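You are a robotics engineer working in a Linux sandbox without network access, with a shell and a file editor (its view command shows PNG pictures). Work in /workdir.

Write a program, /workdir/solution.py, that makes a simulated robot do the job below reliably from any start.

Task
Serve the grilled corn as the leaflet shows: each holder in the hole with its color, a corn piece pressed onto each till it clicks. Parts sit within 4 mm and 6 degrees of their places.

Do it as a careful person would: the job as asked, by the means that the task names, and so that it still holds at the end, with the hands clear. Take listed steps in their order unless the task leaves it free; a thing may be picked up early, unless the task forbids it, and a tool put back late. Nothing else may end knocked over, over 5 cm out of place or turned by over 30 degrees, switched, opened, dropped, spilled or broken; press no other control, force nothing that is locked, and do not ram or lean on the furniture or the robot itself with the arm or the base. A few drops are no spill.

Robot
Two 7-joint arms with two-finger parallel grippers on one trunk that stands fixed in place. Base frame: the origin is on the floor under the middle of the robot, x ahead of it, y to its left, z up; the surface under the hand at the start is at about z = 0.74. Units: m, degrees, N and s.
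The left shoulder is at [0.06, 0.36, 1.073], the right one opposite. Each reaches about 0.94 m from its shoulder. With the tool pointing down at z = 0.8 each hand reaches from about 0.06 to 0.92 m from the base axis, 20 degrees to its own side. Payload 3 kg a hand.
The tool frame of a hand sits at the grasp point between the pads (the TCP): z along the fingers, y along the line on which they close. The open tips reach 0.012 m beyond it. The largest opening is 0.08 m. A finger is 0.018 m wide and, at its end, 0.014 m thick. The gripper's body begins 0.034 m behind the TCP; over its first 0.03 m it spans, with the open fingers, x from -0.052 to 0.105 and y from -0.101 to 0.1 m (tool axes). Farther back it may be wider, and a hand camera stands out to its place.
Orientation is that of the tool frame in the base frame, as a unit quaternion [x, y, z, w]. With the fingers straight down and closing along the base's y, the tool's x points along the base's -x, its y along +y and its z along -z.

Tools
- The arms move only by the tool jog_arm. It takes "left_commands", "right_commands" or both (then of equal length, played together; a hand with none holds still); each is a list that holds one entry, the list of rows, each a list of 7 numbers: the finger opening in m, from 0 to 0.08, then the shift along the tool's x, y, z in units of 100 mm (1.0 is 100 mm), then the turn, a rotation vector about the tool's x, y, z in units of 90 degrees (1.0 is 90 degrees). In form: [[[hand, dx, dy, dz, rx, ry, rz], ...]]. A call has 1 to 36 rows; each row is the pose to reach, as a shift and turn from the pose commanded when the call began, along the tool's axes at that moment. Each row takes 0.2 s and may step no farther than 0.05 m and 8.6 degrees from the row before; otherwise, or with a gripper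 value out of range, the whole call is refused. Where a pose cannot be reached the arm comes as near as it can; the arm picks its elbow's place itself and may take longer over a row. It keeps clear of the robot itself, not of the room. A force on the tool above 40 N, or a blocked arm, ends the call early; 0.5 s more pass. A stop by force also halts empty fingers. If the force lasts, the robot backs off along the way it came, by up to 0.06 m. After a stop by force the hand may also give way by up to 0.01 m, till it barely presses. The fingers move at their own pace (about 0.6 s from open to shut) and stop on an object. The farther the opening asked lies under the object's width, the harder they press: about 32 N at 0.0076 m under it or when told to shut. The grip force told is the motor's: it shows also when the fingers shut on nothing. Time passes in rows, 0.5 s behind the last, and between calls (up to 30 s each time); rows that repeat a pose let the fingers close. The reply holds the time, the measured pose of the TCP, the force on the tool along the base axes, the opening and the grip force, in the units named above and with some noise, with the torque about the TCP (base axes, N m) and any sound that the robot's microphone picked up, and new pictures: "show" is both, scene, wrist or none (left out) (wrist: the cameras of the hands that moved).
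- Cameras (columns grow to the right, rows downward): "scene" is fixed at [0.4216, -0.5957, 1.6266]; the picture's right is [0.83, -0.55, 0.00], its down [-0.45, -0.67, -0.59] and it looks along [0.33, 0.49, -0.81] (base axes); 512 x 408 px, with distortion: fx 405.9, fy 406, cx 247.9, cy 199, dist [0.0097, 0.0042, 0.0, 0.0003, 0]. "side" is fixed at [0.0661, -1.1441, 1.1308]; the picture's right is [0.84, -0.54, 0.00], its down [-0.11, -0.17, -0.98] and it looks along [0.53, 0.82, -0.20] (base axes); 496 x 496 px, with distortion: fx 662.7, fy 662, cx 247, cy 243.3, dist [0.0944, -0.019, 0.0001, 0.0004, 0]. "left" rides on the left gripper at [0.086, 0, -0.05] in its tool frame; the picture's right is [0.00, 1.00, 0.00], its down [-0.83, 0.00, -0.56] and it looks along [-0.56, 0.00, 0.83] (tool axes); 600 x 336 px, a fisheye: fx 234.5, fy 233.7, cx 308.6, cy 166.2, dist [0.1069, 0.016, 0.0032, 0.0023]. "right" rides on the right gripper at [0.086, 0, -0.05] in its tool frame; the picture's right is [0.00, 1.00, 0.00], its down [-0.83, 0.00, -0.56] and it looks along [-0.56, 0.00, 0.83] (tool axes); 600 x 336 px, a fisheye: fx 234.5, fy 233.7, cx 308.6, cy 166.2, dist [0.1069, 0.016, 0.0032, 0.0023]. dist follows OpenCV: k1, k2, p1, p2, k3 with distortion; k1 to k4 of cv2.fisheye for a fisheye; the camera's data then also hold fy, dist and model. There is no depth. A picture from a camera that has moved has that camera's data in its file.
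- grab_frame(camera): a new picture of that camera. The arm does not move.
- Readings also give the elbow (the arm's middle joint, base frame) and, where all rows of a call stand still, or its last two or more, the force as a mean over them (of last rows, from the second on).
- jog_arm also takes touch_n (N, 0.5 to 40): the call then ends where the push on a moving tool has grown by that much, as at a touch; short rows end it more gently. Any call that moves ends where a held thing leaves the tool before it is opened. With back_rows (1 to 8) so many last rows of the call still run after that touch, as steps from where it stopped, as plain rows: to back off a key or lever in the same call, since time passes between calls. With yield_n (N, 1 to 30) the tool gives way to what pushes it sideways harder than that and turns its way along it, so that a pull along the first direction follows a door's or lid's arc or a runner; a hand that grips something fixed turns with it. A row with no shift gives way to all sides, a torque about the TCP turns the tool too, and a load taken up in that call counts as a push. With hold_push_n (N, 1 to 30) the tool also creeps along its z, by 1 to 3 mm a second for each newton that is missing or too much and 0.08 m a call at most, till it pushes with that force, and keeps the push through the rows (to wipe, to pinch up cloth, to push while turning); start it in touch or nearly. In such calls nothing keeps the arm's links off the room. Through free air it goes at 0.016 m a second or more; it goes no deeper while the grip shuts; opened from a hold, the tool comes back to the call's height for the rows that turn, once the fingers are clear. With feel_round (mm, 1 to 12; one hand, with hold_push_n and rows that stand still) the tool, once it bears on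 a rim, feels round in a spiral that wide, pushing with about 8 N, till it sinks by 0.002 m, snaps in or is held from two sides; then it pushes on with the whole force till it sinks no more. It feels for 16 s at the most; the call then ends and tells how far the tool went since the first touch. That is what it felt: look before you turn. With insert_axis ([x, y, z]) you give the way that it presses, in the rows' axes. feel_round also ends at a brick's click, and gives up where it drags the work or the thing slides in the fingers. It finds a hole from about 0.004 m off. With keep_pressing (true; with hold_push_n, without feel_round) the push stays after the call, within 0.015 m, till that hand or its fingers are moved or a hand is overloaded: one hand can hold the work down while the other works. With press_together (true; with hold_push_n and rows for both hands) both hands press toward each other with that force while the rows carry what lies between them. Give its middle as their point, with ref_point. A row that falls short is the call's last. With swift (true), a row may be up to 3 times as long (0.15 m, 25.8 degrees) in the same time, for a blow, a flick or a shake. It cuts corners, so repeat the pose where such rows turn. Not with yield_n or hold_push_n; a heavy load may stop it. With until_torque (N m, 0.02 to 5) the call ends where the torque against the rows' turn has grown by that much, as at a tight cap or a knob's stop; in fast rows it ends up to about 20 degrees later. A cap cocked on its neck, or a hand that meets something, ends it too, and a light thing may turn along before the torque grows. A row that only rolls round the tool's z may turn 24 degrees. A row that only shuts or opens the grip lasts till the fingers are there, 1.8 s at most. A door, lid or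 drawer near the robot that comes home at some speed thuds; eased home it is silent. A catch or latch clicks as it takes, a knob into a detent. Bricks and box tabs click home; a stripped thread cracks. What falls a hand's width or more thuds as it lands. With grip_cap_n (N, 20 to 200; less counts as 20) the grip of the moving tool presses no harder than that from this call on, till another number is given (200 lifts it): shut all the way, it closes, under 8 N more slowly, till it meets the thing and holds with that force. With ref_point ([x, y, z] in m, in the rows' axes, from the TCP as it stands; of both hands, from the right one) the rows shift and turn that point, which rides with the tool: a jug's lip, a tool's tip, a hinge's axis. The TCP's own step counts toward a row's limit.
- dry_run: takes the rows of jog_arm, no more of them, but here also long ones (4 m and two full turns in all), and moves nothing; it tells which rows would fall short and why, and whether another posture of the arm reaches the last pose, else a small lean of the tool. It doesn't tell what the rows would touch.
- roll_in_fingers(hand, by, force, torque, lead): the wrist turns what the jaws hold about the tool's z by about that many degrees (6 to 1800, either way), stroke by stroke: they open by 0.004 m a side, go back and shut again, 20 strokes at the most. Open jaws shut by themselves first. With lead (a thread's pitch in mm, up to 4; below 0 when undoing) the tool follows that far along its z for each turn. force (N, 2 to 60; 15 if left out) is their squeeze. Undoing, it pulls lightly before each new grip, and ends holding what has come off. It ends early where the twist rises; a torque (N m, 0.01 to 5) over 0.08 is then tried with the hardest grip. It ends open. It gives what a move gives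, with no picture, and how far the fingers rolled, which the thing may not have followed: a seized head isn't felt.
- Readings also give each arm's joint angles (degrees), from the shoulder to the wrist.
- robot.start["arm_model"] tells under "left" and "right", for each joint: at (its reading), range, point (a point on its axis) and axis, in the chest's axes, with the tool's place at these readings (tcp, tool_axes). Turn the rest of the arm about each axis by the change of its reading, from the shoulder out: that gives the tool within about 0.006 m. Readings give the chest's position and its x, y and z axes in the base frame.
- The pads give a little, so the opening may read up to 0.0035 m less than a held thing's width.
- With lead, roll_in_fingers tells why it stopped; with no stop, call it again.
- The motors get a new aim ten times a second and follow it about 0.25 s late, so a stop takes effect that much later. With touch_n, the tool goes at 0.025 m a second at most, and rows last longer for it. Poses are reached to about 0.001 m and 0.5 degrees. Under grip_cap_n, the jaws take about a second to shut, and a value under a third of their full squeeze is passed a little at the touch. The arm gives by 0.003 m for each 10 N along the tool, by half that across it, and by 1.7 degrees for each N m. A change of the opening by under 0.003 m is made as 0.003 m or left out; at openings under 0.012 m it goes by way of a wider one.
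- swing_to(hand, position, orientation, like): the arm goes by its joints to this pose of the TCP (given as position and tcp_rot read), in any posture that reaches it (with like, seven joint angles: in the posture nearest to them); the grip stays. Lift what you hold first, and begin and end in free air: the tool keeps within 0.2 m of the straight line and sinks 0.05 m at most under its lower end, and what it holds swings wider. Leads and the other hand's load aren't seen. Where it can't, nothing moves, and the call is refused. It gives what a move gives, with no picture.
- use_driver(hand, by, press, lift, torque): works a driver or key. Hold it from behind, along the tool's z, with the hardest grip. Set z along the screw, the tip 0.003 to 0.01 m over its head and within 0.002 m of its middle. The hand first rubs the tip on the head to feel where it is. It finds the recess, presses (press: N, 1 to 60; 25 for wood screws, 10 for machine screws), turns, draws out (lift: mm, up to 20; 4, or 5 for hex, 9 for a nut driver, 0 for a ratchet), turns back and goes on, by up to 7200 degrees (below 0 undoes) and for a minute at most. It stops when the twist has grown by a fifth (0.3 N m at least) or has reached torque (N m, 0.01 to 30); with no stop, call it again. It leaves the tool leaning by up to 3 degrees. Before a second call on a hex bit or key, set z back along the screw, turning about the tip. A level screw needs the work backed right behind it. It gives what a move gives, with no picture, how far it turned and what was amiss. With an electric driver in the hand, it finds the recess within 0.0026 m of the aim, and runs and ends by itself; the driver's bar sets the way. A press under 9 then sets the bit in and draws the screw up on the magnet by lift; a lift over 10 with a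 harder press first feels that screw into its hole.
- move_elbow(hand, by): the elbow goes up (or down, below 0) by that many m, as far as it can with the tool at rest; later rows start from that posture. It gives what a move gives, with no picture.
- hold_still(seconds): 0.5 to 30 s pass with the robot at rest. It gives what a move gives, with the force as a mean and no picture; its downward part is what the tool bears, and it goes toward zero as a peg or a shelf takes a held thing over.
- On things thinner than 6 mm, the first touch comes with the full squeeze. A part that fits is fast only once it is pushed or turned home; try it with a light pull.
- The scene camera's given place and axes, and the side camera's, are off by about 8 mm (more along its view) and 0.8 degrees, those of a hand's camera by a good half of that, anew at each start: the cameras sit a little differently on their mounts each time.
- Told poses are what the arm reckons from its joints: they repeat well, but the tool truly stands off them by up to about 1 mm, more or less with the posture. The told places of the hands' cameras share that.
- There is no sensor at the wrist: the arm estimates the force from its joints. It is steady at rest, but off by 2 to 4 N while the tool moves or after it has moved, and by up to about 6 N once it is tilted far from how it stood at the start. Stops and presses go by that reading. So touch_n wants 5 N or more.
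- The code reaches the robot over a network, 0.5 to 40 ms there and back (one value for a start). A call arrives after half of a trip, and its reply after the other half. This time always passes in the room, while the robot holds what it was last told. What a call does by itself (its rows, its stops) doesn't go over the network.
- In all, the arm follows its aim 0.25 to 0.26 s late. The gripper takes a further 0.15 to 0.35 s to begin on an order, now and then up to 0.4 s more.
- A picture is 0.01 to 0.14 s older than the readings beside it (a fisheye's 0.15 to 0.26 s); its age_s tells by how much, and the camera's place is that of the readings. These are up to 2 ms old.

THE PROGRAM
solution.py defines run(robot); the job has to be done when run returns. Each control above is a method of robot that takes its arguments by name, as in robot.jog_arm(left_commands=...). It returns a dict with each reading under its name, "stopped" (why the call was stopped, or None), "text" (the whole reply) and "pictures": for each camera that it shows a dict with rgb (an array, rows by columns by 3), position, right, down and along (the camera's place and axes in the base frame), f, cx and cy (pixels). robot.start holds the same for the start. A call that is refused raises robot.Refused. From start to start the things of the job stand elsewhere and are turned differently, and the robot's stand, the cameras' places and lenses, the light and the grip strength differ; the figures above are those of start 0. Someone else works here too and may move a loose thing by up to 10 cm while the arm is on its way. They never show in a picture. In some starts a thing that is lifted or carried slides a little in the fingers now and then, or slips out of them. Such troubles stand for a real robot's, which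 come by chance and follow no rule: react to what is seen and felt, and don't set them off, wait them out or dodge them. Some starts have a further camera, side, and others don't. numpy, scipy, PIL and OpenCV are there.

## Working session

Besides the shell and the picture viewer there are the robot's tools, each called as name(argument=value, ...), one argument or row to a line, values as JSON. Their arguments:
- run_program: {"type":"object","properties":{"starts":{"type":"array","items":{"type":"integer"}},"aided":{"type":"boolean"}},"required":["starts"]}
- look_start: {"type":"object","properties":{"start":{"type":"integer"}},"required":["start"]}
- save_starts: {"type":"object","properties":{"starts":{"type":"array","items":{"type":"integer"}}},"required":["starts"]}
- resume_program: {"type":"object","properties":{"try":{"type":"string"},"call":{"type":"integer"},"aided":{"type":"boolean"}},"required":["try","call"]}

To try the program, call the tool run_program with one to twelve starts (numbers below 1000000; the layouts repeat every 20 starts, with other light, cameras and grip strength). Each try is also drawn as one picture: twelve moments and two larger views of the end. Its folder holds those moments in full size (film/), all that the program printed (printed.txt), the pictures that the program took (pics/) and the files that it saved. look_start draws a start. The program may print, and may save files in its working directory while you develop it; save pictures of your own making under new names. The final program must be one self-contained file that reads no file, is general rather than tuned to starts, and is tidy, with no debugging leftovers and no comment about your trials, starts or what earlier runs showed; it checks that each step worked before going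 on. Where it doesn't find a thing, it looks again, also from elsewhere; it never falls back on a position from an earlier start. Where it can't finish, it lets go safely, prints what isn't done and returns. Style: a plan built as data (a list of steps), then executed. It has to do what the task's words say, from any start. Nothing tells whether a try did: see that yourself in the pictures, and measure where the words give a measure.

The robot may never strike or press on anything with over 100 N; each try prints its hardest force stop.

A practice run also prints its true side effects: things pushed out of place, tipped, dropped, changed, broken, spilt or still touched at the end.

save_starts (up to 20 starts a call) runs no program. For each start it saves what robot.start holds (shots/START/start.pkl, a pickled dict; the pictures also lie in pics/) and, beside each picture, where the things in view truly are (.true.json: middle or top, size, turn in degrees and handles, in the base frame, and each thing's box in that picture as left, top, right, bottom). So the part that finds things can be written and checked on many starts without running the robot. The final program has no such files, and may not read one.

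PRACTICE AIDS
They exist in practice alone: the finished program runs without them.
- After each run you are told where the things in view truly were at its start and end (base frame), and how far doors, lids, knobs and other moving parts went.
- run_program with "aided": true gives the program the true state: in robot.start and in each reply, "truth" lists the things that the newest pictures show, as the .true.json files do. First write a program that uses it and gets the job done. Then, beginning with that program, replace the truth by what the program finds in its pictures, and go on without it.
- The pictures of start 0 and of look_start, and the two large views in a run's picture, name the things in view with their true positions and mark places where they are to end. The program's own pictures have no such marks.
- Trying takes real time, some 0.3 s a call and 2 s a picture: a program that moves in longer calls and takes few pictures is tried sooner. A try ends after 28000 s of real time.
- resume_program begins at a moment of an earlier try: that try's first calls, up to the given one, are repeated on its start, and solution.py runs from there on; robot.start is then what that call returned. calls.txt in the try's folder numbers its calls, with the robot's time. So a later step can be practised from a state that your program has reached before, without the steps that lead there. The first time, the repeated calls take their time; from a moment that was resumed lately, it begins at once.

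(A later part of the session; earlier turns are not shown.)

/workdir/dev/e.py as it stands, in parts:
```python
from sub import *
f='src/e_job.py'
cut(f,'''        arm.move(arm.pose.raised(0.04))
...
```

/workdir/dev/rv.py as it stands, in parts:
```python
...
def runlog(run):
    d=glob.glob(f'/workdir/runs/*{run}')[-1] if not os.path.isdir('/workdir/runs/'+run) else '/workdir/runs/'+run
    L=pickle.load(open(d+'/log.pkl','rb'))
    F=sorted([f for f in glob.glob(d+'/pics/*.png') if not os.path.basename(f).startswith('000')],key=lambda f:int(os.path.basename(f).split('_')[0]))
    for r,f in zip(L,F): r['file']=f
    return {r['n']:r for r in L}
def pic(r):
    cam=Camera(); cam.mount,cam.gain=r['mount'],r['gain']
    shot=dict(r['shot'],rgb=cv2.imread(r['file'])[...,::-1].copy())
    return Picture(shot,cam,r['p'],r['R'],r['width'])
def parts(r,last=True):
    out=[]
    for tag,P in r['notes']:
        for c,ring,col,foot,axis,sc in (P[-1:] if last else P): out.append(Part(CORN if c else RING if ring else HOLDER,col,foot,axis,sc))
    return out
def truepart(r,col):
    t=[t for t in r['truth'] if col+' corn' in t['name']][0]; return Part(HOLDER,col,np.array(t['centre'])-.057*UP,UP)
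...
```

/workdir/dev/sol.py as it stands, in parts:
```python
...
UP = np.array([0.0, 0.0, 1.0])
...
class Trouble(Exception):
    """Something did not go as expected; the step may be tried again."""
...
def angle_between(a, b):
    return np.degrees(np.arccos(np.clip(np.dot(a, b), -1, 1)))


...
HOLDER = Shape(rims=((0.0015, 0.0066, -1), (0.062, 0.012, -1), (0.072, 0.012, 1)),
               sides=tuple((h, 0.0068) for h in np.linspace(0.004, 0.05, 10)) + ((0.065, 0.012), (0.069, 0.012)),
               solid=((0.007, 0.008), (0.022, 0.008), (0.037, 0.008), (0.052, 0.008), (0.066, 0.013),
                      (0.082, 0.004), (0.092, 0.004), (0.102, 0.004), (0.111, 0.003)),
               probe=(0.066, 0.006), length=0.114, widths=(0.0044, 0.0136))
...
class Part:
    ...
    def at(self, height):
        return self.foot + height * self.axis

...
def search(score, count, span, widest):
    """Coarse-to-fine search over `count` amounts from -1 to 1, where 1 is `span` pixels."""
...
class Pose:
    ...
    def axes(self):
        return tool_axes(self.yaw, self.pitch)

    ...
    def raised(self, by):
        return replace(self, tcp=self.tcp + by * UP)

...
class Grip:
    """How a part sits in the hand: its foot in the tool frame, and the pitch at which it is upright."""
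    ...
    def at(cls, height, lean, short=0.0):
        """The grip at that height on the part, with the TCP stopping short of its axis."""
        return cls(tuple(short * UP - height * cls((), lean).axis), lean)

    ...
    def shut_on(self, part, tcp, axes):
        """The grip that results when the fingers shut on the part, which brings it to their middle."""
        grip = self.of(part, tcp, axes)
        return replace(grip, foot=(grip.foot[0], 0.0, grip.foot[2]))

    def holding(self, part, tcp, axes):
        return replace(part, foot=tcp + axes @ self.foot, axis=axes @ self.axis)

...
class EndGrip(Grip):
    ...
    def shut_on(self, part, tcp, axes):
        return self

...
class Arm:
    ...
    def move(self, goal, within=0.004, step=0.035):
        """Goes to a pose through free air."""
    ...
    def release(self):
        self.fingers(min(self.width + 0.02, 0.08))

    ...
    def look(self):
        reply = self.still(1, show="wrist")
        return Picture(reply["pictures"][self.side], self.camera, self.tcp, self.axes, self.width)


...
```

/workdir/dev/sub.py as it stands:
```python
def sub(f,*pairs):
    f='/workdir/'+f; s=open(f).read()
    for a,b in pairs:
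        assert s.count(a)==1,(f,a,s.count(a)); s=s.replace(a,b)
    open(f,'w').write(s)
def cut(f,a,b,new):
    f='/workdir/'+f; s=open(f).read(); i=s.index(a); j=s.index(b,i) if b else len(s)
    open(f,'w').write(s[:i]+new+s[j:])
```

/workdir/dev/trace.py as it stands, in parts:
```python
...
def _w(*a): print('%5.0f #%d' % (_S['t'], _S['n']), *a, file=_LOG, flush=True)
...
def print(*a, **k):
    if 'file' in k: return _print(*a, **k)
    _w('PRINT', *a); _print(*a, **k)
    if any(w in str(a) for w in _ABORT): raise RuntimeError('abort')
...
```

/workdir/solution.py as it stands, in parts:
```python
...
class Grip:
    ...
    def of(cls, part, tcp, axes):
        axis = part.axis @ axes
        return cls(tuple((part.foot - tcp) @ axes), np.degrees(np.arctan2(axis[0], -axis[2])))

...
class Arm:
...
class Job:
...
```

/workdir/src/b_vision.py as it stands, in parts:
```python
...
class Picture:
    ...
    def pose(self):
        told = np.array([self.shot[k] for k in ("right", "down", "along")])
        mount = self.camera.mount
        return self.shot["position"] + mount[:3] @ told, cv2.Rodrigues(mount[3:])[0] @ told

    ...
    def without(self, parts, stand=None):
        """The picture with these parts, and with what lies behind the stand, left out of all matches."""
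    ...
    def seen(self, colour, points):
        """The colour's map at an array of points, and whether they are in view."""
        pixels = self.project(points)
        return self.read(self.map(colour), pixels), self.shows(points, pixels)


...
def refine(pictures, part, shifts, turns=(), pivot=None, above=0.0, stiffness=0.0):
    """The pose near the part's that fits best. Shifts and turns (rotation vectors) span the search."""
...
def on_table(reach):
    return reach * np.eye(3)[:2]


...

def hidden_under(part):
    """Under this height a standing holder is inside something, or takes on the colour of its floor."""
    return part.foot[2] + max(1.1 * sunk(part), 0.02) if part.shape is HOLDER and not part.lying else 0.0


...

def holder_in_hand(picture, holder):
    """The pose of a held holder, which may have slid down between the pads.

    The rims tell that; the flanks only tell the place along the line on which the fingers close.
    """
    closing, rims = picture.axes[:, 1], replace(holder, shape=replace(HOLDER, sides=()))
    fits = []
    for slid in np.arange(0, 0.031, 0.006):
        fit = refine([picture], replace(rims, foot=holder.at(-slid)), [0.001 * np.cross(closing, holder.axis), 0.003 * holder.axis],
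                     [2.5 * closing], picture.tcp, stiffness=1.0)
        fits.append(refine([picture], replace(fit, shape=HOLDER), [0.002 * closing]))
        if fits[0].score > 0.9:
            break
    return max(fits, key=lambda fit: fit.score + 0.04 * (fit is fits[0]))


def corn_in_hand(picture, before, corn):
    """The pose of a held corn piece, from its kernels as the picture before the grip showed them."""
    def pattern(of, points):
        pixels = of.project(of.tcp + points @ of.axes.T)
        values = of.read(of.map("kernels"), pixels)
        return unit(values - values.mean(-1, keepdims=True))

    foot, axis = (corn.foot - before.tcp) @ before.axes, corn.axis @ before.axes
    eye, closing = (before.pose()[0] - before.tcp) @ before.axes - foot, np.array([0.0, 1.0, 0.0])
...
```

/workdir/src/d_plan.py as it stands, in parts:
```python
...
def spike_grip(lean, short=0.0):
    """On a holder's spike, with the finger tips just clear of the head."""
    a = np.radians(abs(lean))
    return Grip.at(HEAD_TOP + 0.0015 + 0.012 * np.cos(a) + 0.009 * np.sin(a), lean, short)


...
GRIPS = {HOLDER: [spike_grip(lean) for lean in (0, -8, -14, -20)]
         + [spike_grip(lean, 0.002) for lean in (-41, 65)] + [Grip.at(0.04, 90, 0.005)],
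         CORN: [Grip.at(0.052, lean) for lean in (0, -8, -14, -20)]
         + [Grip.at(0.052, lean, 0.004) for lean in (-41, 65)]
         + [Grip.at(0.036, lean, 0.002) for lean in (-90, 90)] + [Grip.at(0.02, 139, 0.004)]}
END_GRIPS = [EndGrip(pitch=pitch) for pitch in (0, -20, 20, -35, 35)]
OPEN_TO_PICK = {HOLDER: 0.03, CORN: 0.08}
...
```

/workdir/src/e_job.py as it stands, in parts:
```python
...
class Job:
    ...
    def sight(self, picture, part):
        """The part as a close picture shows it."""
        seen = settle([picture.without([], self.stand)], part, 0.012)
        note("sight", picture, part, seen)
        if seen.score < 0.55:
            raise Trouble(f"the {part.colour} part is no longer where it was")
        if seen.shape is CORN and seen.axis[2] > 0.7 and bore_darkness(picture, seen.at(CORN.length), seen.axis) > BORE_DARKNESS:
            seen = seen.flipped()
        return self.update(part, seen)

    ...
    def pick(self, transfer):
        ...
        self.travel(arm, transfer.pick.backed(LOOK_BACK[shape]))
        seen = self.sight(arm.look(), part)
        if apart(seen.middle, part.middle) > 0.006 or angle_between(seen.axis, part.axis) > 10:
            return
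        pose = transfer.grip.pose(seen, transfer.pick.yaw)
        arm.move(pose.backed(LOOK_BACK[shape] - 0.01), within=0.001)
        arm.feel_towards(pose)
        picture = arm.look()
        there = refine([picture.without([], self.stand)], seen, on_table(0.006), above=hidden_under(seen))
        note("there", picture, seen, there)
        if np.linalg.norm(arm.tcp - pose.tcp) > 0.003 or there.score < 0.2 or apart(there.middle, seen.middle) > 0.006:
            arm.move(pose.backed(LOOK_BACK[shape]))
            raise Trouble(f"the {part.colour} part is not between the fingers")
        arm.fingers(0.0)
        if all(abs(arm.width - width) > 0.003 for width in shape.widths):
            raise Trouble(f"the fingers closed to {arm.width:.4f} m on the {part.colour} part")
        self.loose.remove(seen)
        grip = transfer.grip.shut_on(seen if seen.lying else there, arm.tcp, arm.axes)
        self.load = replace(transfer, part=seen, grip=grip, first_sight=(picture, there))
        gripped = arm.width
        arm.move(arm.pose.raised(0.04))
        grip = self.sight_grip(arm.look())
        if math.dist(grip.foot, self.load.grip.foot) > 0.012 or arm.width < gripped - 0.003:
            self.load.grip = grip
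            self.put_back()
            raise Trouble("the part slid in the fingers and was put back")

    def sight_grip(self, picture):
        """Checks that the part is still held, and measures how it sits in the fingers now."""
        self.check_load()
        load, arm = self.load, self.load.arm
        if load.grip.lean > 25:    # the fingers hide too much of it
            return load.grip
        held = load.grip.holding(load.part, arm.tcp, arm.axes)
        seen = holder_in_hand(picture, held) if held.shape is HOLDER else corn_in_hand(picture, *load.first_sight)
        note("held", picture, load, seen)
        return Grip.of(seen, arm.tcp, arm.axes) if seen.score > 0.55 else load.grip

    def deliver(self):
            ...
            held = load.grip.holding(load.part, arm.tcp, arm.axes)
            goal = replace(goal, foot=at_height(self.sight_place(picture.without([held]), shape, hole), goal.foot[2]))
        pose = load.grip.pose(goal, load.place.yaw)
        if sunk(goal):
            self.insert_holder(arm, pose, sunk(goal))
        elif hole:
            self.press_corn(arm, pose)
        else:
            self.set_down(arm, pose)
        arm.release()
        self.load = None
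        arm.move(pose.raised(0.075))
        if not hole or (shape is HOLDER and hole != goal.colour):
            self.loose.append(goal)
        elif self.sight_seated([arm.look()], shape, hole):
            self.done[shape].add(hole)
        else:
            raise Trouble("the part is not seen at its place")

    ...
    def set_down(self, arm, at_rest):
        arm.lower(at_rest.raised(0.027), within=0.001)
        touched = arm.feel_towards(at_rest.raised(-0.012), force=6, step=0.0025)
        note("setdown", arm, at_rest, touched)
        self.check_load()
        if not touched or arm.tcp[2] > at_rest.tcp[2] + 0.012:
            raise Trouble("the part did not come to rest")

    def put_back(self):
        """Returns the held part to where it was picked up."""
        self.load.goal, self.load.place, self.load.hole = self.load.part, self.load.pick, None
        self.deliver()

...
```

View /workdir/view/a.png

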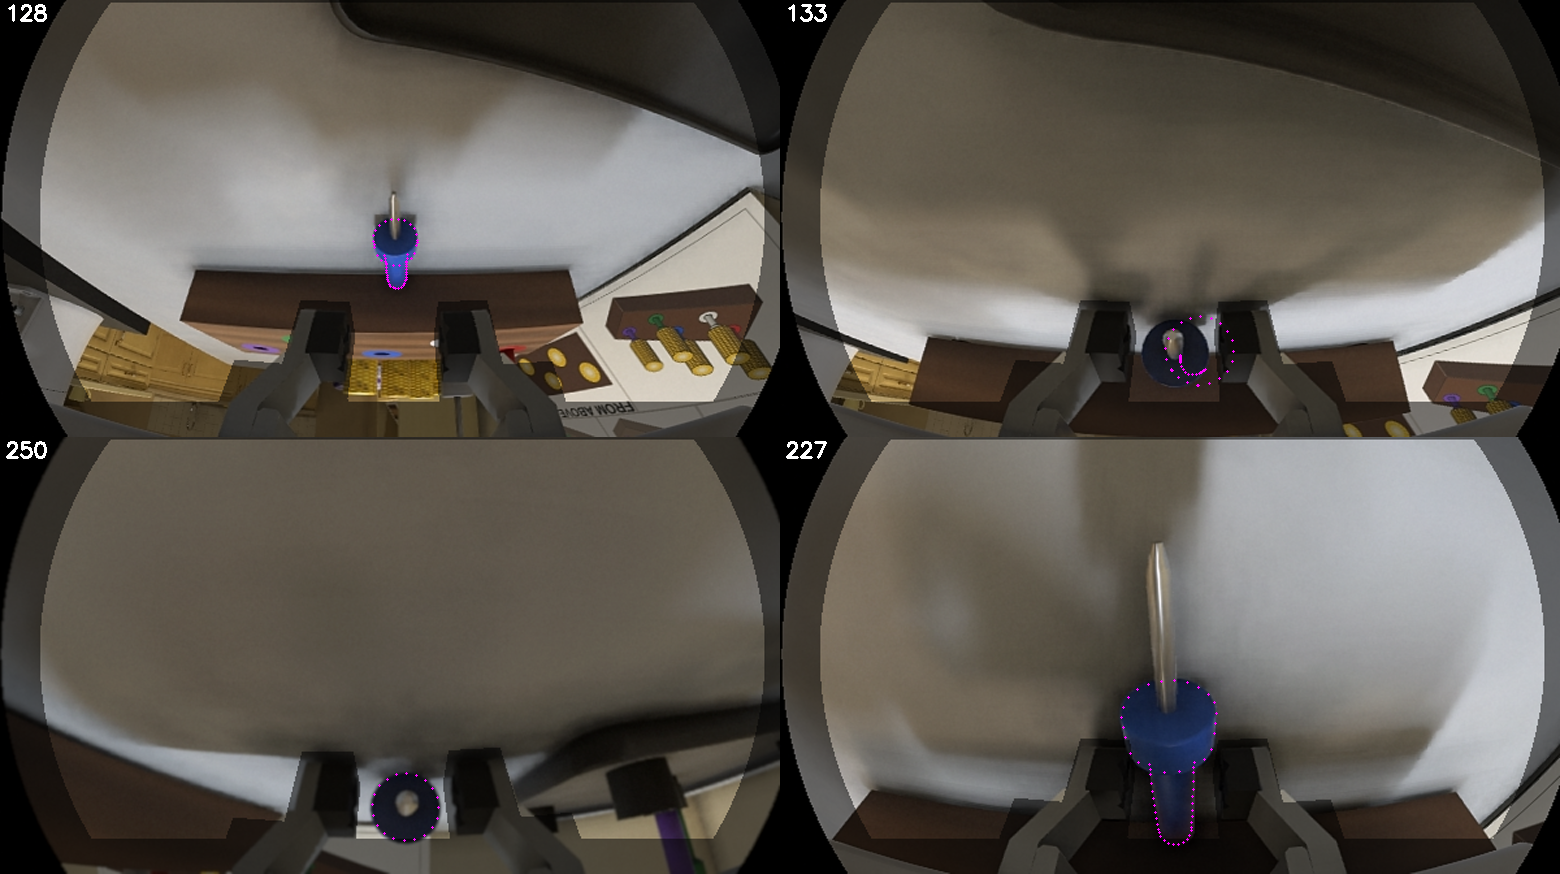

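```bash
cd /workdir/dev; grep -m2 -n "green@.* L" ../runs/021_start18/trace.txt ../runs/021_start1/trace.txt | cut -c1-150;  python3 st.py 021_start3:140:green:green 021_start18:200:green:green; grep -E "TRANSFER.*green|sight green|there green|DROP" ../runs/021_start1/trace.txt | head -24 | cut -c1-150
```

```text
../runs/021_start18/trace.txt:31:            green@[775.3 250.1 751.3] L23 sc 0.93 err [ 0.3  1.1 -0.7] tilt 85/85 
../runs/021_start18/trace.txt:44:            green@[774.5 249.5 751.3] L23 sc 0.94 err [-0.5  0.5 -0.7] tilt 85/85 
../runs/021_start1/trace.txt:53:            green@[663.3 223.7 751.3] L58 sc 0.92 err [ 0.3 -0.3 -0.7] tilt 85/85 
../runs/021_start1/trace.txt:56:  288 #150   sight green@[662.1 221.7 751.3] L58 sc 0.74 err [-0.9 -2.3 -0.7] tilt 85/85 shift [-1.2 -2.1  0. ]
021_start3:140:green:green {'white', 'red'} set()
[0.78 0.37 0.76] [ 1.   -0.05 -0.07]
  l -41 y-4 p53 tip 0.9 body -1 gap 145/198 room -257 reach [0, 0, 0]
  l 65 y-184 p-29 tip 1.1 body 4 gap 133/175 room -162 reach [0, 0, 0] | y176 p-29 tip 1.1 body 4 gap 133/175 room -162 reach [0, 0, 0]
  l 90 y-184 p-4 tip 10.0 body 55 gap 61/80 room -79 reach [0, 1, 1] | y176 p-4 tip 10.0 body 55 gap 61/80 room -79 reach [0, 0, 0]
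  r -41 y-48 p53 tip 0.9 body -1 gap 145/198 room -257 reach [0, 0, 0]
  r 65 y-228 p-29 tip 1.1 body 4 gap 133/175 room -162 reach [0, 0, 0] | y132 p-29 tip 1.1 body 4 gap 133/175 room -162 reach [0, 0, 0]
  r 90 y-228 p-4 tip 10.0 body 55 gap 61/80 room -79 reach [0, 0, 0] | y132 p-4 tip 10.0 body 55 gap 61/80 room -79 reach [0, 0, 0]
 FAIL
021_start18:200:green:green set() set()
[0.78 0.25 0.75] [0.92 0.39 0.09]
  l -41 y32 p44 tip 0.8 body 10 gap -8/37 room -156 reach [0, 0, 0]
  l 65 y-148 p-20 tip 1.6 body 23 gap -13/2 room -81 reach [0, 0, 0] | y212 p-20 tip 1.6 body 23 gap -13/2 room -81 reach [0, 0, 0]
  l 90 y-148 p5 tip 2.1 body 47 gap 0/18 room -4 reach [0, 1, 1] | y212 p5 tip 2.1 body 47 gap 0/18 room -4 reach [0, 0, 0]
  r -41 y-17 p44 tip 0.8 body 10 gap -8/37 room -156 reach [0, 0, 0]
  r 65 y-197 p-20 tip 1.6 body 23 gap -13/2 room -81 reach [0, 0, 0] | y163 p-20 tip 1.6 body 23 gap -13/2 room -81 reach [0, 0, 0]
  r 90 y-197 p5 tip 2.1 body 47 gap 0/18 room -4 reach [0, 0, 0] | y163 p5 tip 2.1 body 47 gap 0/18 room -4 reach [0, 0, 0]
 FAIL
  212 #113 TRANSFER left green lean 0 pick yaw 5 pitch 0 -> green [577.2  38.3 812.4] 
  218 #116   sight green@[741.1 422.1 801. ] sc 0.85 err [ 1.1 -0.9  0. ] tilt 0/0 shift [-0.1  0.1  0. ]
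  223 #119   there green@[743.2 422.2 801. ] sc 0.82 err [ 3.2 -0.8  0. ] tilt 0/0 [2.1 0.1 0. ]
  230 #124    !! DROP green [640.8 185.9 953.8]
  266 #145 TRANSFER left green lean 65 pick yaw -122 pitch -20 -> green [577.2  37.  812.4] 
  288 #150   sight green@[662.1 221.7 751.3] L58 sc 0.74 err [-0.9 -2.3 -0.7] tilt 85/85 shift [-1.2 -2.1  0. ]
  292 #153   there green@[659.5 218.1 751.3] L58 sc -0.16 err [-3.5 -5.9 -0.7] tilt 85/85 [-2.6 -3.5  0. ]
  338 #176 TRANSFER left green lean 65 pick yaw -122 pitch -20 -> green [577.2  37.1 812.4] 
  360 #182   sight green@[662.2 222.2 751.3] L58 sc 0.74 err [-0.8 -1.8 -0.7] tilt 85/85 shift [-1.5 -2.1  0. ]
  365 #185   there green@[658.5 216.5 751.3] L58 sc -0.19 err [-4.5 -7.5 -0.7] tilt 85/85 [-3.8 -5.7  0. ]
  407 #208 TRANSFER left green lean 65 pick yaw -122 pitch -20 -> green [577.2  37.1 812.4] 
  427 #213   sight green@[662.3 222.3 751.3] L58 sc 0.73 err [-0.7 -1.7 -0.7] tilt 85/85 shift [-1.4 -1.7  0. ]
  432 #216   there green@[658.8 217.2 751.3] L58 sc -0.05 err [-4.2 -6.8 -0.7] tilt 85/85 [-3.5 -5.1  0. ]
  470 #238 TRANSFER left green lean 90 pick yaw -122 pitch 5 -> None [609.  210.  751.3] lying
  488 #242   sight green@[662.8 223.4 751.3] L58 sc 0.85 err [-0.2 -0.6 -0.7] tilt 85/85 shift [-0.9 -0.7  0. ]
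  492 #245   there green@[662.6 223.3 751.3] L58 sc 0.31 err [-0.4 -0.7 -0.7] tilt 85/85 [-0.1 -0.   0. ]
  515 #261 TRANSFER right green lean 65 pick yaw 0 pitch -20 -> green [577.3  37.2 812.4] 
  529 #268   sight green@[610.6 216.3 751.3] L176 sc 0.35 err [ 2.6  0.3 -0.7] tilt 85/85 shift [1.6 6.3 0. ]
  579 #292 TRANSFER right green lean 65 pick yaw -3 pitch -20 -> green [577.3  37.  812.4] 
  589 #296   sight green@[610.4 216.  751.3] L176 sc 0.30 err [ 2.4 -0.  -0.7] tilt 85/85 shift [1.9 0.4 0. ]
  638 #321 TRANSFER right green lean 65 pick yaw -3 pitch -20 -> green [577.2  37.2 812.4] 
  648 #325   sight green@[610.5 216.6 751.3] L178 sc 0.32 err [ 2.5  0.6 -0.7] tilt 85/85 shift [2.  1.3 0. ]
  687 #350 TRANSFER right green lean 65 pick yaw -3 pitch -20 -> green [577.2  37.2 812.4] 
  704 #357   sight green@[608.4 216.9 751.3] L178 sc 0.30 err [ 0.4  0.9 -0.7] tilt 85/85 shift [-0.2  1.6  0. ]
```

```bash
cd /workdir/dev; python3 rv.py 021_start1 2 1.3 268 357 150 245
```

```text
(no output)
```

View /workdir/view/a.png

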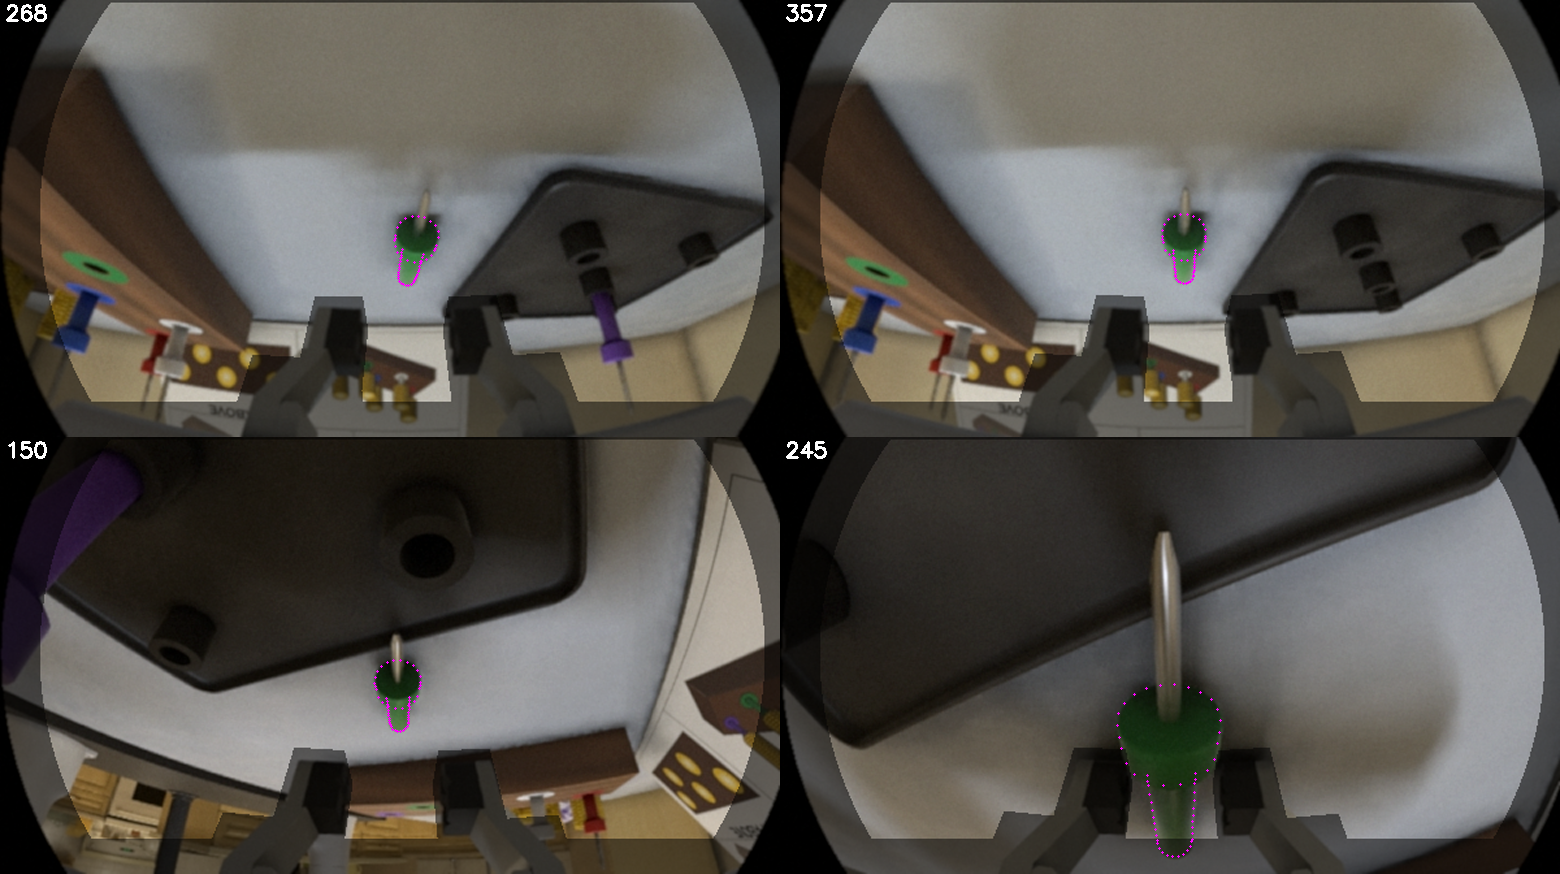

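```bash
cd /workdir/runs; for f in 01[5-9]_*/trace.txt 02*/trace.txt; do grep -H -B6 "!! the part slipped" $f | grep -E "there|slipped|held" | tail -2 | sed -E 's/\/trace.txt//; s/sc .*//' | cut -c1-110 | paste - - ; done; grep -h -A4 "held [a-bd-z].*dfoot \[.* [0-9][0-9]\.[0-9]\]" 015_start34/trace.txt 015_start43/trace.txt 020_start60/trace.txt | cut -c1-170
```

```text
015_start40-  317 #195   there corn@[ 787.1 -325.4  778. ] 	015_start40:  320 #197    !! the part slipped out of the fingers [ 788.5 -326.2  833.7]
015_start43-  606 #348   there corn@[448.8 -58.8 776. ] 	015_start43:  610 #350    !! the part slipped out of the fingers [449.3 -58.2 831.6]
016_start34-  361 #215   held corn@[ 673.8 -320.6  816.3] 	016_start34:  366 #216    !! the part slipped out of the fingers [ 674.1 -320.2  978.6]
016_start43-  467 #266   there corn@[ 456.5 -241.6  765.5] L162 	016_start43:  472 #270    !! the part slipped out of the fingers [ 440.1 -237.2  912. ]
016_start53-  462 #267   held corn@[ 532.3 -383.8  805.4] L-1 	016_start53:  474 #270    !! the part slipped out of the fingers [ 598.7 -182.4  835.4]
016_start55-  405 #242   held corn@[ 723.6 -394.5  817.4] 	016_start55:  411 #243    !! the part slipped out of the fingers [ 725.5 -394.3  999.8]
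019_start12-  977 #469   there corn@[ 478.2 -392.9  765.5] L-86 	019_start12:  981 #473    !! the part slipped out of the fingers [ 480.1 -409.8  867.5]
020_start60-  479 #272   there corn@[ 783.1 -454.8  778. ] 	020_start60:  482 #274    !! the part slipped out of the fingers [ 784.4 -455.8  835. ]
020_start63-  521 #290   there corn@[451.1 -86.3 776. ] 	020_start63:  524 #292    !! the part slipped out of the fingers [449.6 -88.2 831.5]
020_start65-  477 #257   there corn@[ 720.1 -348.4  765.5] L-14 	020_start65:  480 #259    !! the part slipped out of the fingers [ 721.  -348.5  807.1]
021_start13-  645 #353   there corn@[ 534.9 -382.6  765.5] L-1 	021_start13:  648 #355    !! the part slipped out of the fingers [ 554.  -382.4  808.7]
021_start19-  554 #312   there corn@[ 694.8 -313.6  778. ] 	021_start19:  558 #314    !! the part slipped out of the fingers [ 696.7 -314.2  833.6]
021_start8-  776 #428   there corn@[ 492.9 -335.6  765.5] L-99 	021_start8:  785 #433    !! the part slipped out of the fingers [ 486.2 -426.2  868.5]
   98 #57   held purple@[745.4 -51.4 889.9] sc 0.49 err [ 0.4  0.6 15.9] tilt 1/2 dfoot [4.  0.3 6.8] dlean -2.0 NOM err [ 1.1 -0.2 23.2] tilt 1/0 yaw -31
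   98 #57   mark purple@[745.8 -52.3 787.4] sc 0.96 err [1.  0.8 0.4] shift [0.8 0.3 0. ]
  103 #61   insert [ 0.2 -0.1 22.4] [0.5, -0.6, 0.9] ()
  120 #62   feel [-2.5  0.6 21.6] [2.0, -2.2, 7.5] ()
  120 #62 PRINT deliver: the holder did not go into the hole
  134 #70   held purple@[744.  -51.7 889.1] sc 0.46 err [-2.   2.3 16.1] tilt 3/2 dfoot [4.2 0.2 8.1] dlean -1.8 NOM err [-1.   1.5 24.7] tilt 3/0 yaw -31
  134 #70   mark purple@[745.2 -52.9 787.4] sc 0.96 err [1.4 0.3 0.4] shift [-0.  -0.4  0. ]
  137 #73    !! [] stopped in row 1 (left hand): the force on the tool passed its limit at 40 N (the readings are from after the stop); the commanded pose is now the meas
  137 #73 PRINT deliver: the left arm was stopped: stopped in row 1 (left hand): the force on the tool passed its limit at 40 N (the readings are from after the stop); th
  156 #83   held purple@[652.1 328.2 841.2] sc 0.40 err [-2.9 -0.8 16.2] tilt 2/4 dfoot [ 7.2 -0.9  9.1] dlean -3.8 NOM err [-0.9  0.6 26.4] tilt 2/0 yaw 12
  158 #85    !! [] stopped in row 1 (left hand): the force on the tool passed its limit at 45 N (the readings are from after the stop); the commanded pose is now the meas
  158 #85 PRINT put back: the left arm was stopped: stopped in row 1 (left hand): the force on the tool passed its limit at 45 N (the readings are from after the stop); t
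  162 #88   held purple@[654.8 329.2 836.4] sc 0.89 err [0.8 0.2 1.4] tilt 1/0 dfoot [ 2.1 -0.1 14.9] dlean 0.0 NOM err [ 0.8  0.3 16.4] tilt 1/0 yaw 12
  166 #90   setdown [-0.6 -0.3  1.4] [0.8, 0.0, 1.1] (True,)
  171 #94 PRINT Not done: the red holder is not in its hole; the white holder is not in its hole; the blue holder is not in its hole; the green holder is not in its hole;
  171 #94 cpu 24
--
  174 #111   held blue@[599.6  37.3 887.7] sc 0.42 err [ 1.6  0.3 13.7] tilt 0/3 dfoot [-4.3  0.6 10. ] dlean 2.8 NOM err [-0.1  0.1 23.8] tilt 0/0 yaw -16
  174 #111   mark blue@[599.   37.6 786.9] sc 0.95 err [ 0.3  1.  -0.1] shift [0.9 0.7 0. ]
  179 #115   insert [ 0.1  0.  23.8] [0.2, -0.7, 4.4] ()
  196 #116   feel [-5.   1.9 23.1] [5.2, -5.4, 8.2] ()
  196 #116 PRINT deliver: the holder did not go into the hole
--
  249 #139   held blue@[600.3 285.6 838.7] sc 0.90 err [-0.7  0.6  0.7] tilt 2/2 dfoot [-4.4  0.3 12.1] dlean 2.3 NOM err [-2.5  0.6 12.9] tilt 2/0 yaw -8
  253 #141   setdown [-0.2 -0.5  0.9] [-0.7, 0.1, 1.6] (True,)
  255 #143 TRANSFER left blue lean 0 pick yaw -8 pitch 0 -> blue [592.8  44.3 811.9] 
  258 #146   sight blue@[598.  285.4 801. ] sc 0.82 err [-0.   0.4  0. ] tilt 0/0 shift [-0.2 -0.2  0. ]
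  262 #149   there blue@[597.3 285.7 801. ] sc 0.50 err [-0.7  0.7  0. ] tilt 0/0 [-0.7  0.4  0. ]
--
  243 #140   held blue@[653.9 235.8 818.8] sc 0.90 err [ 0.9 -1.2 -0.2] tilt 1/1 dfoot [ 1.3 -0.5 22.2] dlean -0.7 NOM err [ 1.6 -1.  22. ] tilt 1/0 yaw -12
  245 #142   held blue@[653.9 235.  846.3] sc 0.90 err [0.9 0.  0.3] tilt 1/0 dfoot [ 0.2  0.6 -0.7] dlean -0.1 NOM err [ 0.9 -0.6 -0.4] tilt 1/0 yaw -12
  252 #148   insert [0.6 0.2 0.4] [0.1, -1.3, 2.1] ()
  255 #150 PRINT fetch: the part slid in the fingers and was put back
  268 #157   seated blue@[682.3 -35.3 812.1] sc 0.26 err [  28.3 -271.3   11.1] tilt 0/0 shift [-0.2  0.3  0. ] 0.00
```

```bash
cd /workdir/dev; cat > t31.py <<'E'
import re,glob,numpy as np
np.set_printoptions(suppress=True,precision=2)
A={0:[],1:[]}
for f in glob.glob('../runs/016_*/trace.txt')+glob.glob('../runs/02*/trace.txt'):
    k=0
    for l in open(f):
        if 'there' in l: k=0
        m=re.search(r'held (?!corn)(\w+)@.*sc (\S+) err \[(.*?)\] tilt (\d+)/(\d+) dfoot \[(.*?)\] dlean (\S+) NOM err \[(.*?)\].*yaw (\S+)',l)
        if m:
            y=np.radians(float(m.group(9))); R=np.array([[np.cos(y),np.sin(y),0],[-np.sin(y),np.cos(y),0],[0,0,1]])
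            e,n=(R@np.array(m.group(i).split(),float) for i in (3,8))
            if abs(n[2])<5 and k<2: A[k].append([*e,*n,float(m.group(2))])
            k+=1
for k in A:
    a=np.array(A[k]); print(k,len(a),'mean',a.mean(0),'sd',a.std(0),'max',np.abs(a).max(0),'minsc',a[:,6].min())
E
python3 t31.py
```

```text
0 179 mean [ 0.48 -0.05 -0.51  0.67 -0.   -0.02  0.92] sd [1.23 0.77 1.08 1.06 0.44 0.32 0.1 ] max [8.09 2.02 7.8  3.75 1.27 0.9  0.97] minsc 0.26
1 172 mean [ 0.54 -0.05 -0.42  0.64  0.03 -0.05  0.92] sd [0.99 0.81 0.84 1.05 0.46 0.36 0.05] max [5.65 2.34 3.9  4.21 1.44 2.2  0.97] minsc 0.69
```

```bash
cd /workdir/dev; python3 - <<'E'
from sub import *
cut('src/b_vision.py','def holder_in_hand','def corn_in_hand','''def holder_in_hand(picture, holder):
    """The pose of a held holder, which may have swung a little or else slid down between the pads.

    The rims tell that; the flanks only tell the place along the line on which the fingers close.
    """
    def fit(slid, swing):
        rims = replace(holder, shape=replace(HOLDER, sides=()), foot=holder.at(-slid))
        rims = refine([picture], rims, [0.0004 * swing * np.cross(closing, holder.axis), 0.003 * holder.axis],
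                      [swing * closing], picture.tcp, stiffness=1.0)
        return refine([picture], replace(rims, shape=HOLDER), [0.002 * closing])

    closing = picture.axes[:, 1]
    swung = fit(0.0, 2.5)
    if swung.score > 0.9:
        return swung
    lower = max((fit(slid, 0.8) for slid in np.arange(0.006, 0.031, 0.005)), key=lambda part: part.score)
    return lower if lower.score > swung.score + 0.04 else swung


''')
sub('src/d_plan.py',("""+ [spike_grip(lean, 0.002) for lean in (-41, 65)] + [Grip.at(0.04, 90, 0.005)],""","""+ [spike_grip(lean, 0.002) for lean in (-41, 65)] + [Grip.at(0.04, lean, 0.005) for lean in (-90, 90)],"""))
sub('src/b_vision.py',("""def hidden_under(part):""","""def in_shadow(part):
    \"\"\"A lying holder shows little colour in the shadow of the hand that comes for it.\"\"\"
    return part.shape is HOLDER and part.lying


def hidden_under(part):"""))
sub('src/e_job.py',("        if seen.score < 0.55:\n            raise Trouble(f\"the {part.colour} part is no longer","        if seen.score < (0.2 if in_shadow(part) else 0.55):\n            raise Trouble(f\"the {part.colour} part is no longer"),
("there = refine([picture.without([], self.stand)], seen, on_table(0.006), above=hidden_under(seen))","there = seen if in_shadow(seen) else refine([picture.without([], self.stand)], seen, on_table(0.006), above=hidden_under(seen))"),
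("""        gripped = arm.width
        arm.move(arm.pose.raised(0.04))
        grip = self.sight_grip(arm.look())
        if math.dist(grip.foot, self.load.grip.foot) > 0.012 or arm.width < gripped - 0.003:
            self.load.grip = grip
            self.put_back()
            raise Trouble("the part slid in the fingers and was put back")
""","""        self.lift()

    def lift(self):
        \"\"\"Lifts the gripped part a little; if it slides in the fingers, it goes straight down again.\"\"\"
        load, arm = self.load, self.load.arm
        grasp, gripped = arm.pose, arm.width
        arm.move(grasp.raised(0.04))
        grip = self.sight_grip(arm.look())
        slid = math.dist(grip.foot, load.grip.foot)
        if slid > 0.012 or arm.width < gripped - 0.003:
            load.grip = grip
            self.set_down(arm, grasp.raised(slid))
            self.leave(grasp)
            self.loose.append(load.part)
            raise Trouble("the part slid in the fingers and was put back")

    def leave(self, pose):
        \"\"\"Opens the hand, which stands near the pose, and rises clear of the part.\"\"\"
        arm, self.load = self.load.arm, None
        arm.release()
        arm.move(pose.raised(0.075))
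"""),
("        if load.grip.lean > 25:    # the","        if not -60 < load.grip.lean < 25:    # the"),
("""        else:
            self.set_down(arm, pose)
        arm.release()
        self.load = None
        arm.move(pose.raised(0.075))
""","""        else:
            arm.lower(pose.raised(0.027), within=0.001)
            self.set_down(arm, pose)
        self.leave(pose)
"""),
("""        arm.lower(at_rest.raised(0.027), within=0.001)
        touched""","""        touched"""))
E
cat > t32.py <<'E'
from rv import *
for run,k in [('021_start3',98),('021_start3',100),('020_start60',140),('020_start60',142),('015_start34',57),('015_start34',70),('015_start43',111),('015_start43',139)]:
    L=runlog(run); r=L[k]; col=[P[-1][2] for t,P in r['notes'] if t=='held'][0]; T=truepart(r,col)
    K=sorted(L); k0=max(j for j in K if j<k and any(t=='there' for t,P in L[j]['notes'])); r0=L[k0]; th=parts(r0)[-1]
    g=GRIPS[HOLDER][0].shut_on(th,r0['p'],r0['R']); nom=g.holding(th,r['p'],r['R']); f=holder_in_hand(pic(r),nom)
    print(run,k,'nom',(nom.middle-T.middle)*1e3,'fit',(f.middle-T.middle)*1e3,'%.2f tilt %.1f'%(f.score,angle_between(f.axis,UP)))
E
python3 t32.py
```

```text
021_start3 98 nom [ 0.7   0.82 20.9 ] fit [ 1.04  0.74 -0.41] 0.88 tilt 0.3
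021_start3 100 nom [ 1.6   0.89 20.45] fit [ 0.34  0.62 -0.06] 0.90 tilt 2.4
020_start60 140 nom [ 1.59 -0.96 22.1 ] fit [ 1.54 -1.31 -2.04] 0.90 tilt 0.3
020_start60 142 nom [ 1.45 -0.12 21.9 ] fit [1.08 0.04 1.03] 0.90 tilt 0.2
015_start34 57 nom [ 1.08 -0.22 23.31] fit [1.84 0.1  0.98] 0.81 tilt 0.8
015_start34 70 nom [-0.98  1.48 24.8 ] fit [-1.08  2.01  4.15] 0.80 tilt 0.3
015_start43 111 nom [-0.06  0.06 23.8 ] fit [0.45 1.15 0.83] 0.81 tilt 0.2
015_start43 139 nom [-3.25  0.34 22.14] fit [-3.39  1.45 14.68] 0.63 tilt 1.8
```

```bash
cd /workdir/dev; python3 - <<'E'
from sub import *
sub('src/b_vision.py',("""    swung = fit(0.0, 2.5)
    if swung.score > 0.9:
        return swung
    lower = max((fit(slid, 0.8) for slid in np.arange(0.006, 0.031, 0.005)), key=lambda part: part.score)
    return lower if lower.score > swung.score + 0.04 else swung
""","""    best = fit(0.0, 2.5)
    for swing in (0.8, 3.0):    # the plainer explanation stands unless another fits clearly better
        if best.score < 0.9:
            lower = max((fit(slid, swing) for slid in np.arange(0.006, 0.031, 0.005)), key=lambda part: part.score)
            best = lower if lower.score > best.score + 0.04 else best
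    return best
"""),("which may have swung a little or else slid down","which may have swung a little or slid down"))
E
python3 t32.py; python3 st.py 021_start3:140:green:green 021_start18:200:green:green 019_start44:254:blue:blue 019_start7:102:blue:blue | grep -v "^  [lr] \(-41\|65\)"
```

```text
021_start3 98 nom [ 0.7   0.82 20.9 ] fit [ 1.04  0.74 -0.41] 0.88 tilt 0.3
021_start3 100 nom [ 1.6   0.89 20.45] fit [ 0.34  0.62 -0.06] 0.90 tilt 2.4
020_start60 140 nom [ 1.59 -0.96 22.1 ] fit [ 1.54 -1.31 -2.04] 0.90 tilt 0.3
020_start60 142 nom [ 1.45 -0.12 21.9 ] fit [1.08 0.04 1.03] 0.90 tilt 0.2
015_start34 57 nom [ 1.08 -0.22 23.31] fit [1.84 0.1  0.98] 0.81 tilt 0.8
015_start34 70 nom [-0.98  1.48 24.8 ] fit [-1.08  2.01  4.15] 0.80 tilt 0.3
015_start43 111 nom [-0.06  0.06 23.8 ] fit [0.45 1.15 0.83] 0.81 tilt 0.2
015_start43 139 nom [-3.25  0.34 22.14] fit [-1.29  0.73  1.23] 0.90 tilt 1.4
021_start3:140:green:green {'white', 'red'} set()
[0.78 0.37 0.76] [ 1.   -0.05 -0.07]
  l -90 y-4 p4 tip 10.0 body 55 gap 6/36 room -21 reach [0, 1, 1]
  l 90 y-184 p-4 tip 10.0 body 55 gap 61/80 room -79 reach [0, 1, 1] | y176 p-4 tip 10.0 body 55 gap 61/80 room -79 reach [0, 0, 0]
  r -90 y-48 p4 tip 10.0 body 55 gap 6/36 room -21 reach [0, 0, 0]
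  r 90 y-228 p-4 tip 10.0 body 55 gap 61/80 room -79 reach [0, 0, 0] | y132 p-4 tip 10.0 body 55 gap 61/80 room -79 reach [0, 0, 0]
 FAIL
021_start18:200:green:green set() set()
[0.78 0.25 0.75] [0.92 0.39 0.09]
  l -90 y32 p-5 tip 2.1 body 47 gap 0/18 room 36 reach [0, 1, 1]
  l 90 y-148 p5 tip 2.1 body 47 gap 0/18 room -4 reach [0, 1, 1] | y212 p5 tip 2.1 body 47 gap 0/18 room -4 reach [0, 0, 0]
  r -90 y-17 p-5 tip 2.1 body 47 gap 0/18 room 36 reach [0, 0, 0]
  r 90 y-197 p5 tip 2.1 body 47 gap 0/18 room -4 reach [0, 0, 0] | y163 p5 tip 2.1 body 47 gap 0/18 room -4 reach [0, 0, 0]
 FAIL
019_start44:254:blue:blue {'purple', 'white'} set()
[0.63 0.17 0.76] [0.39 0.92 0.  ]
  l -90 y85 p0 tip 11.5 body 57 gap 49/63 room 146 reach [1, 1, 1]
  l 90 y-95 p0 tip 11.5 body 57 gap -2/26 room 146 reach [1, 1, 1] | y265 p0 tip 11.5 body 57 gap -2/26 room 146 reach [0, 0, 0]
  r -90 y24 p0 tip 11.5 body 57 gap 49/63 room 146 reach [1, 1, 1]
  r 90 y-156 p0 tip 11.5 body 57 gap -2/26 room 146 reach [0, 0, 0] | y204 p0 tip 11.5 body 57 gap -2/26 room 146 reach [0, 0, 0]
 l-90(67>-90) r65(90>106);
019_start7:102:blue:blue {'red'} set()
[0.64 0.16 0.76] [0.24 0.97 0.  ]
  l -90 y-265 p0 tip 11.4 body 57 gap 27/46 room 57 reach [0, 0, 0] | y95 p0 tip 11.4 body 57 gap 27/46 room 57 reach [1, 1, 1]
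  l 90 y-85 p0 tip 11.4 body 57 gap -12/23 room 57 reach [1, 1, 1]
  r -90 y34 p0 tip 11.4 body 57 gap 27/46 room 57 reach [1, 1, 1]
  r 90 y-146 p0 tip 11.4 body 57 gap -12/23 room 57 reach [0, 0, 0] | y214 p0 tip 11.4 body 57 gap -12/23 room 57 reach [0, 0, 0]
 r-90(76>45) l65(-135>-146);
```

```bash
cd /workdir/dev; python3 - <<'E'
from sub import *
sub('src/d_plan.py',("[Grip.at(0.04, lean, 0.005) for lean in (-90, 90)],","[Grip.at(0.04, lean, 0.005) for lean in (-110, -90, 90)],"),
("[Grip.at(0.036, lean, 0.002) for lean in (-90, 90)]","[Grip.at(0.036, lean, 0.002) for lean in (-110, -90, 90)]"))
E
python3 st.py 021_start3:140:green:green 021_start18:200:green:green | grep -v "^  [lr] \(-41\|65\|90\|-90\)"; cat > slidehook.py <<'E'

_D = dict(rng=np.random.default_rng(), extra=0.0)
_fing = Arm.fingers
def _ff(self, opening):
    _D['extra'] = 0.0
    if opening == 0.0 and self.opening == OPEN_TO_PICK[HOLDER] and abs(self.pose.pitch) < 9 and _D['rng'].random() < 0.75:
        _D['extra'] = e = _D['rng'].uniform(0.012, 0.025)
        self.move(self.pose.raised(e))
    return _fing(self, opening)
Arm.fingers = _ff
_lift = Job.lift
def _ll(self):
    load = self.load; arm = load.arm; e = _D['extra']
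    if not e: return _lift(self)
    held = load.grip.holding(load.part, arm.tcp, arm.axes)
    load.grip = Grip.of(replace(held, foot=held.foot + e * UP), arm.tcp, arm.axes)
    if _D['rng'].random() < 0.25:
        _w('   !! SLIDE at lift %.0f' % (e * 1000)); arm.pose = arm.pose.raised(-e); return _lift(self)
    _w('   !! SLIDE on the way %.0f' % (e * 1000)); arm.move(arm.pose.raised(0.04))
Job.lift = _ll
_fill = Job.fill
def _fl(self, shape, hole):
    if shape is HOLDER: _fill(self, shape, hole)
_fl.__name__ = 'fill'; Job.fill = _fl
Job.report = lambda self: print(len(self.done[HOLDER]), 'holders in')
E
cd ..; cat src/*.py dev/trace.py dev/slidehook.py > solution.py; python3 -m py_compile solution.py
```

```text
021_start3:140:green:green {'white', 'red'} set()
[0.78 0.37 0.76] [ 1.   -0.05 -0.07]
  l -110 y-4 p-16 tip 8.4 body 38 gap -8/2 room 4 reach [0, 1, 1]
  r -110 y-48 p-16 tip 8.4 body 38 gap -8/2 room 4 reach [0, 0, 0]
 FAIL
021_start18:200:green:green set() set()
[0.78 0.25 0.75] [0.92 0.39 0.09]
  l -110 y32 p-25 tip -0.3 body 11 gap -13/-4 room 51 reach [0, 1, 1]
  r -110 y-17 p-25 tip -0.3 body 11 gap -13/-4 room 51 reach [0, 0, 0]
 FAIL
```

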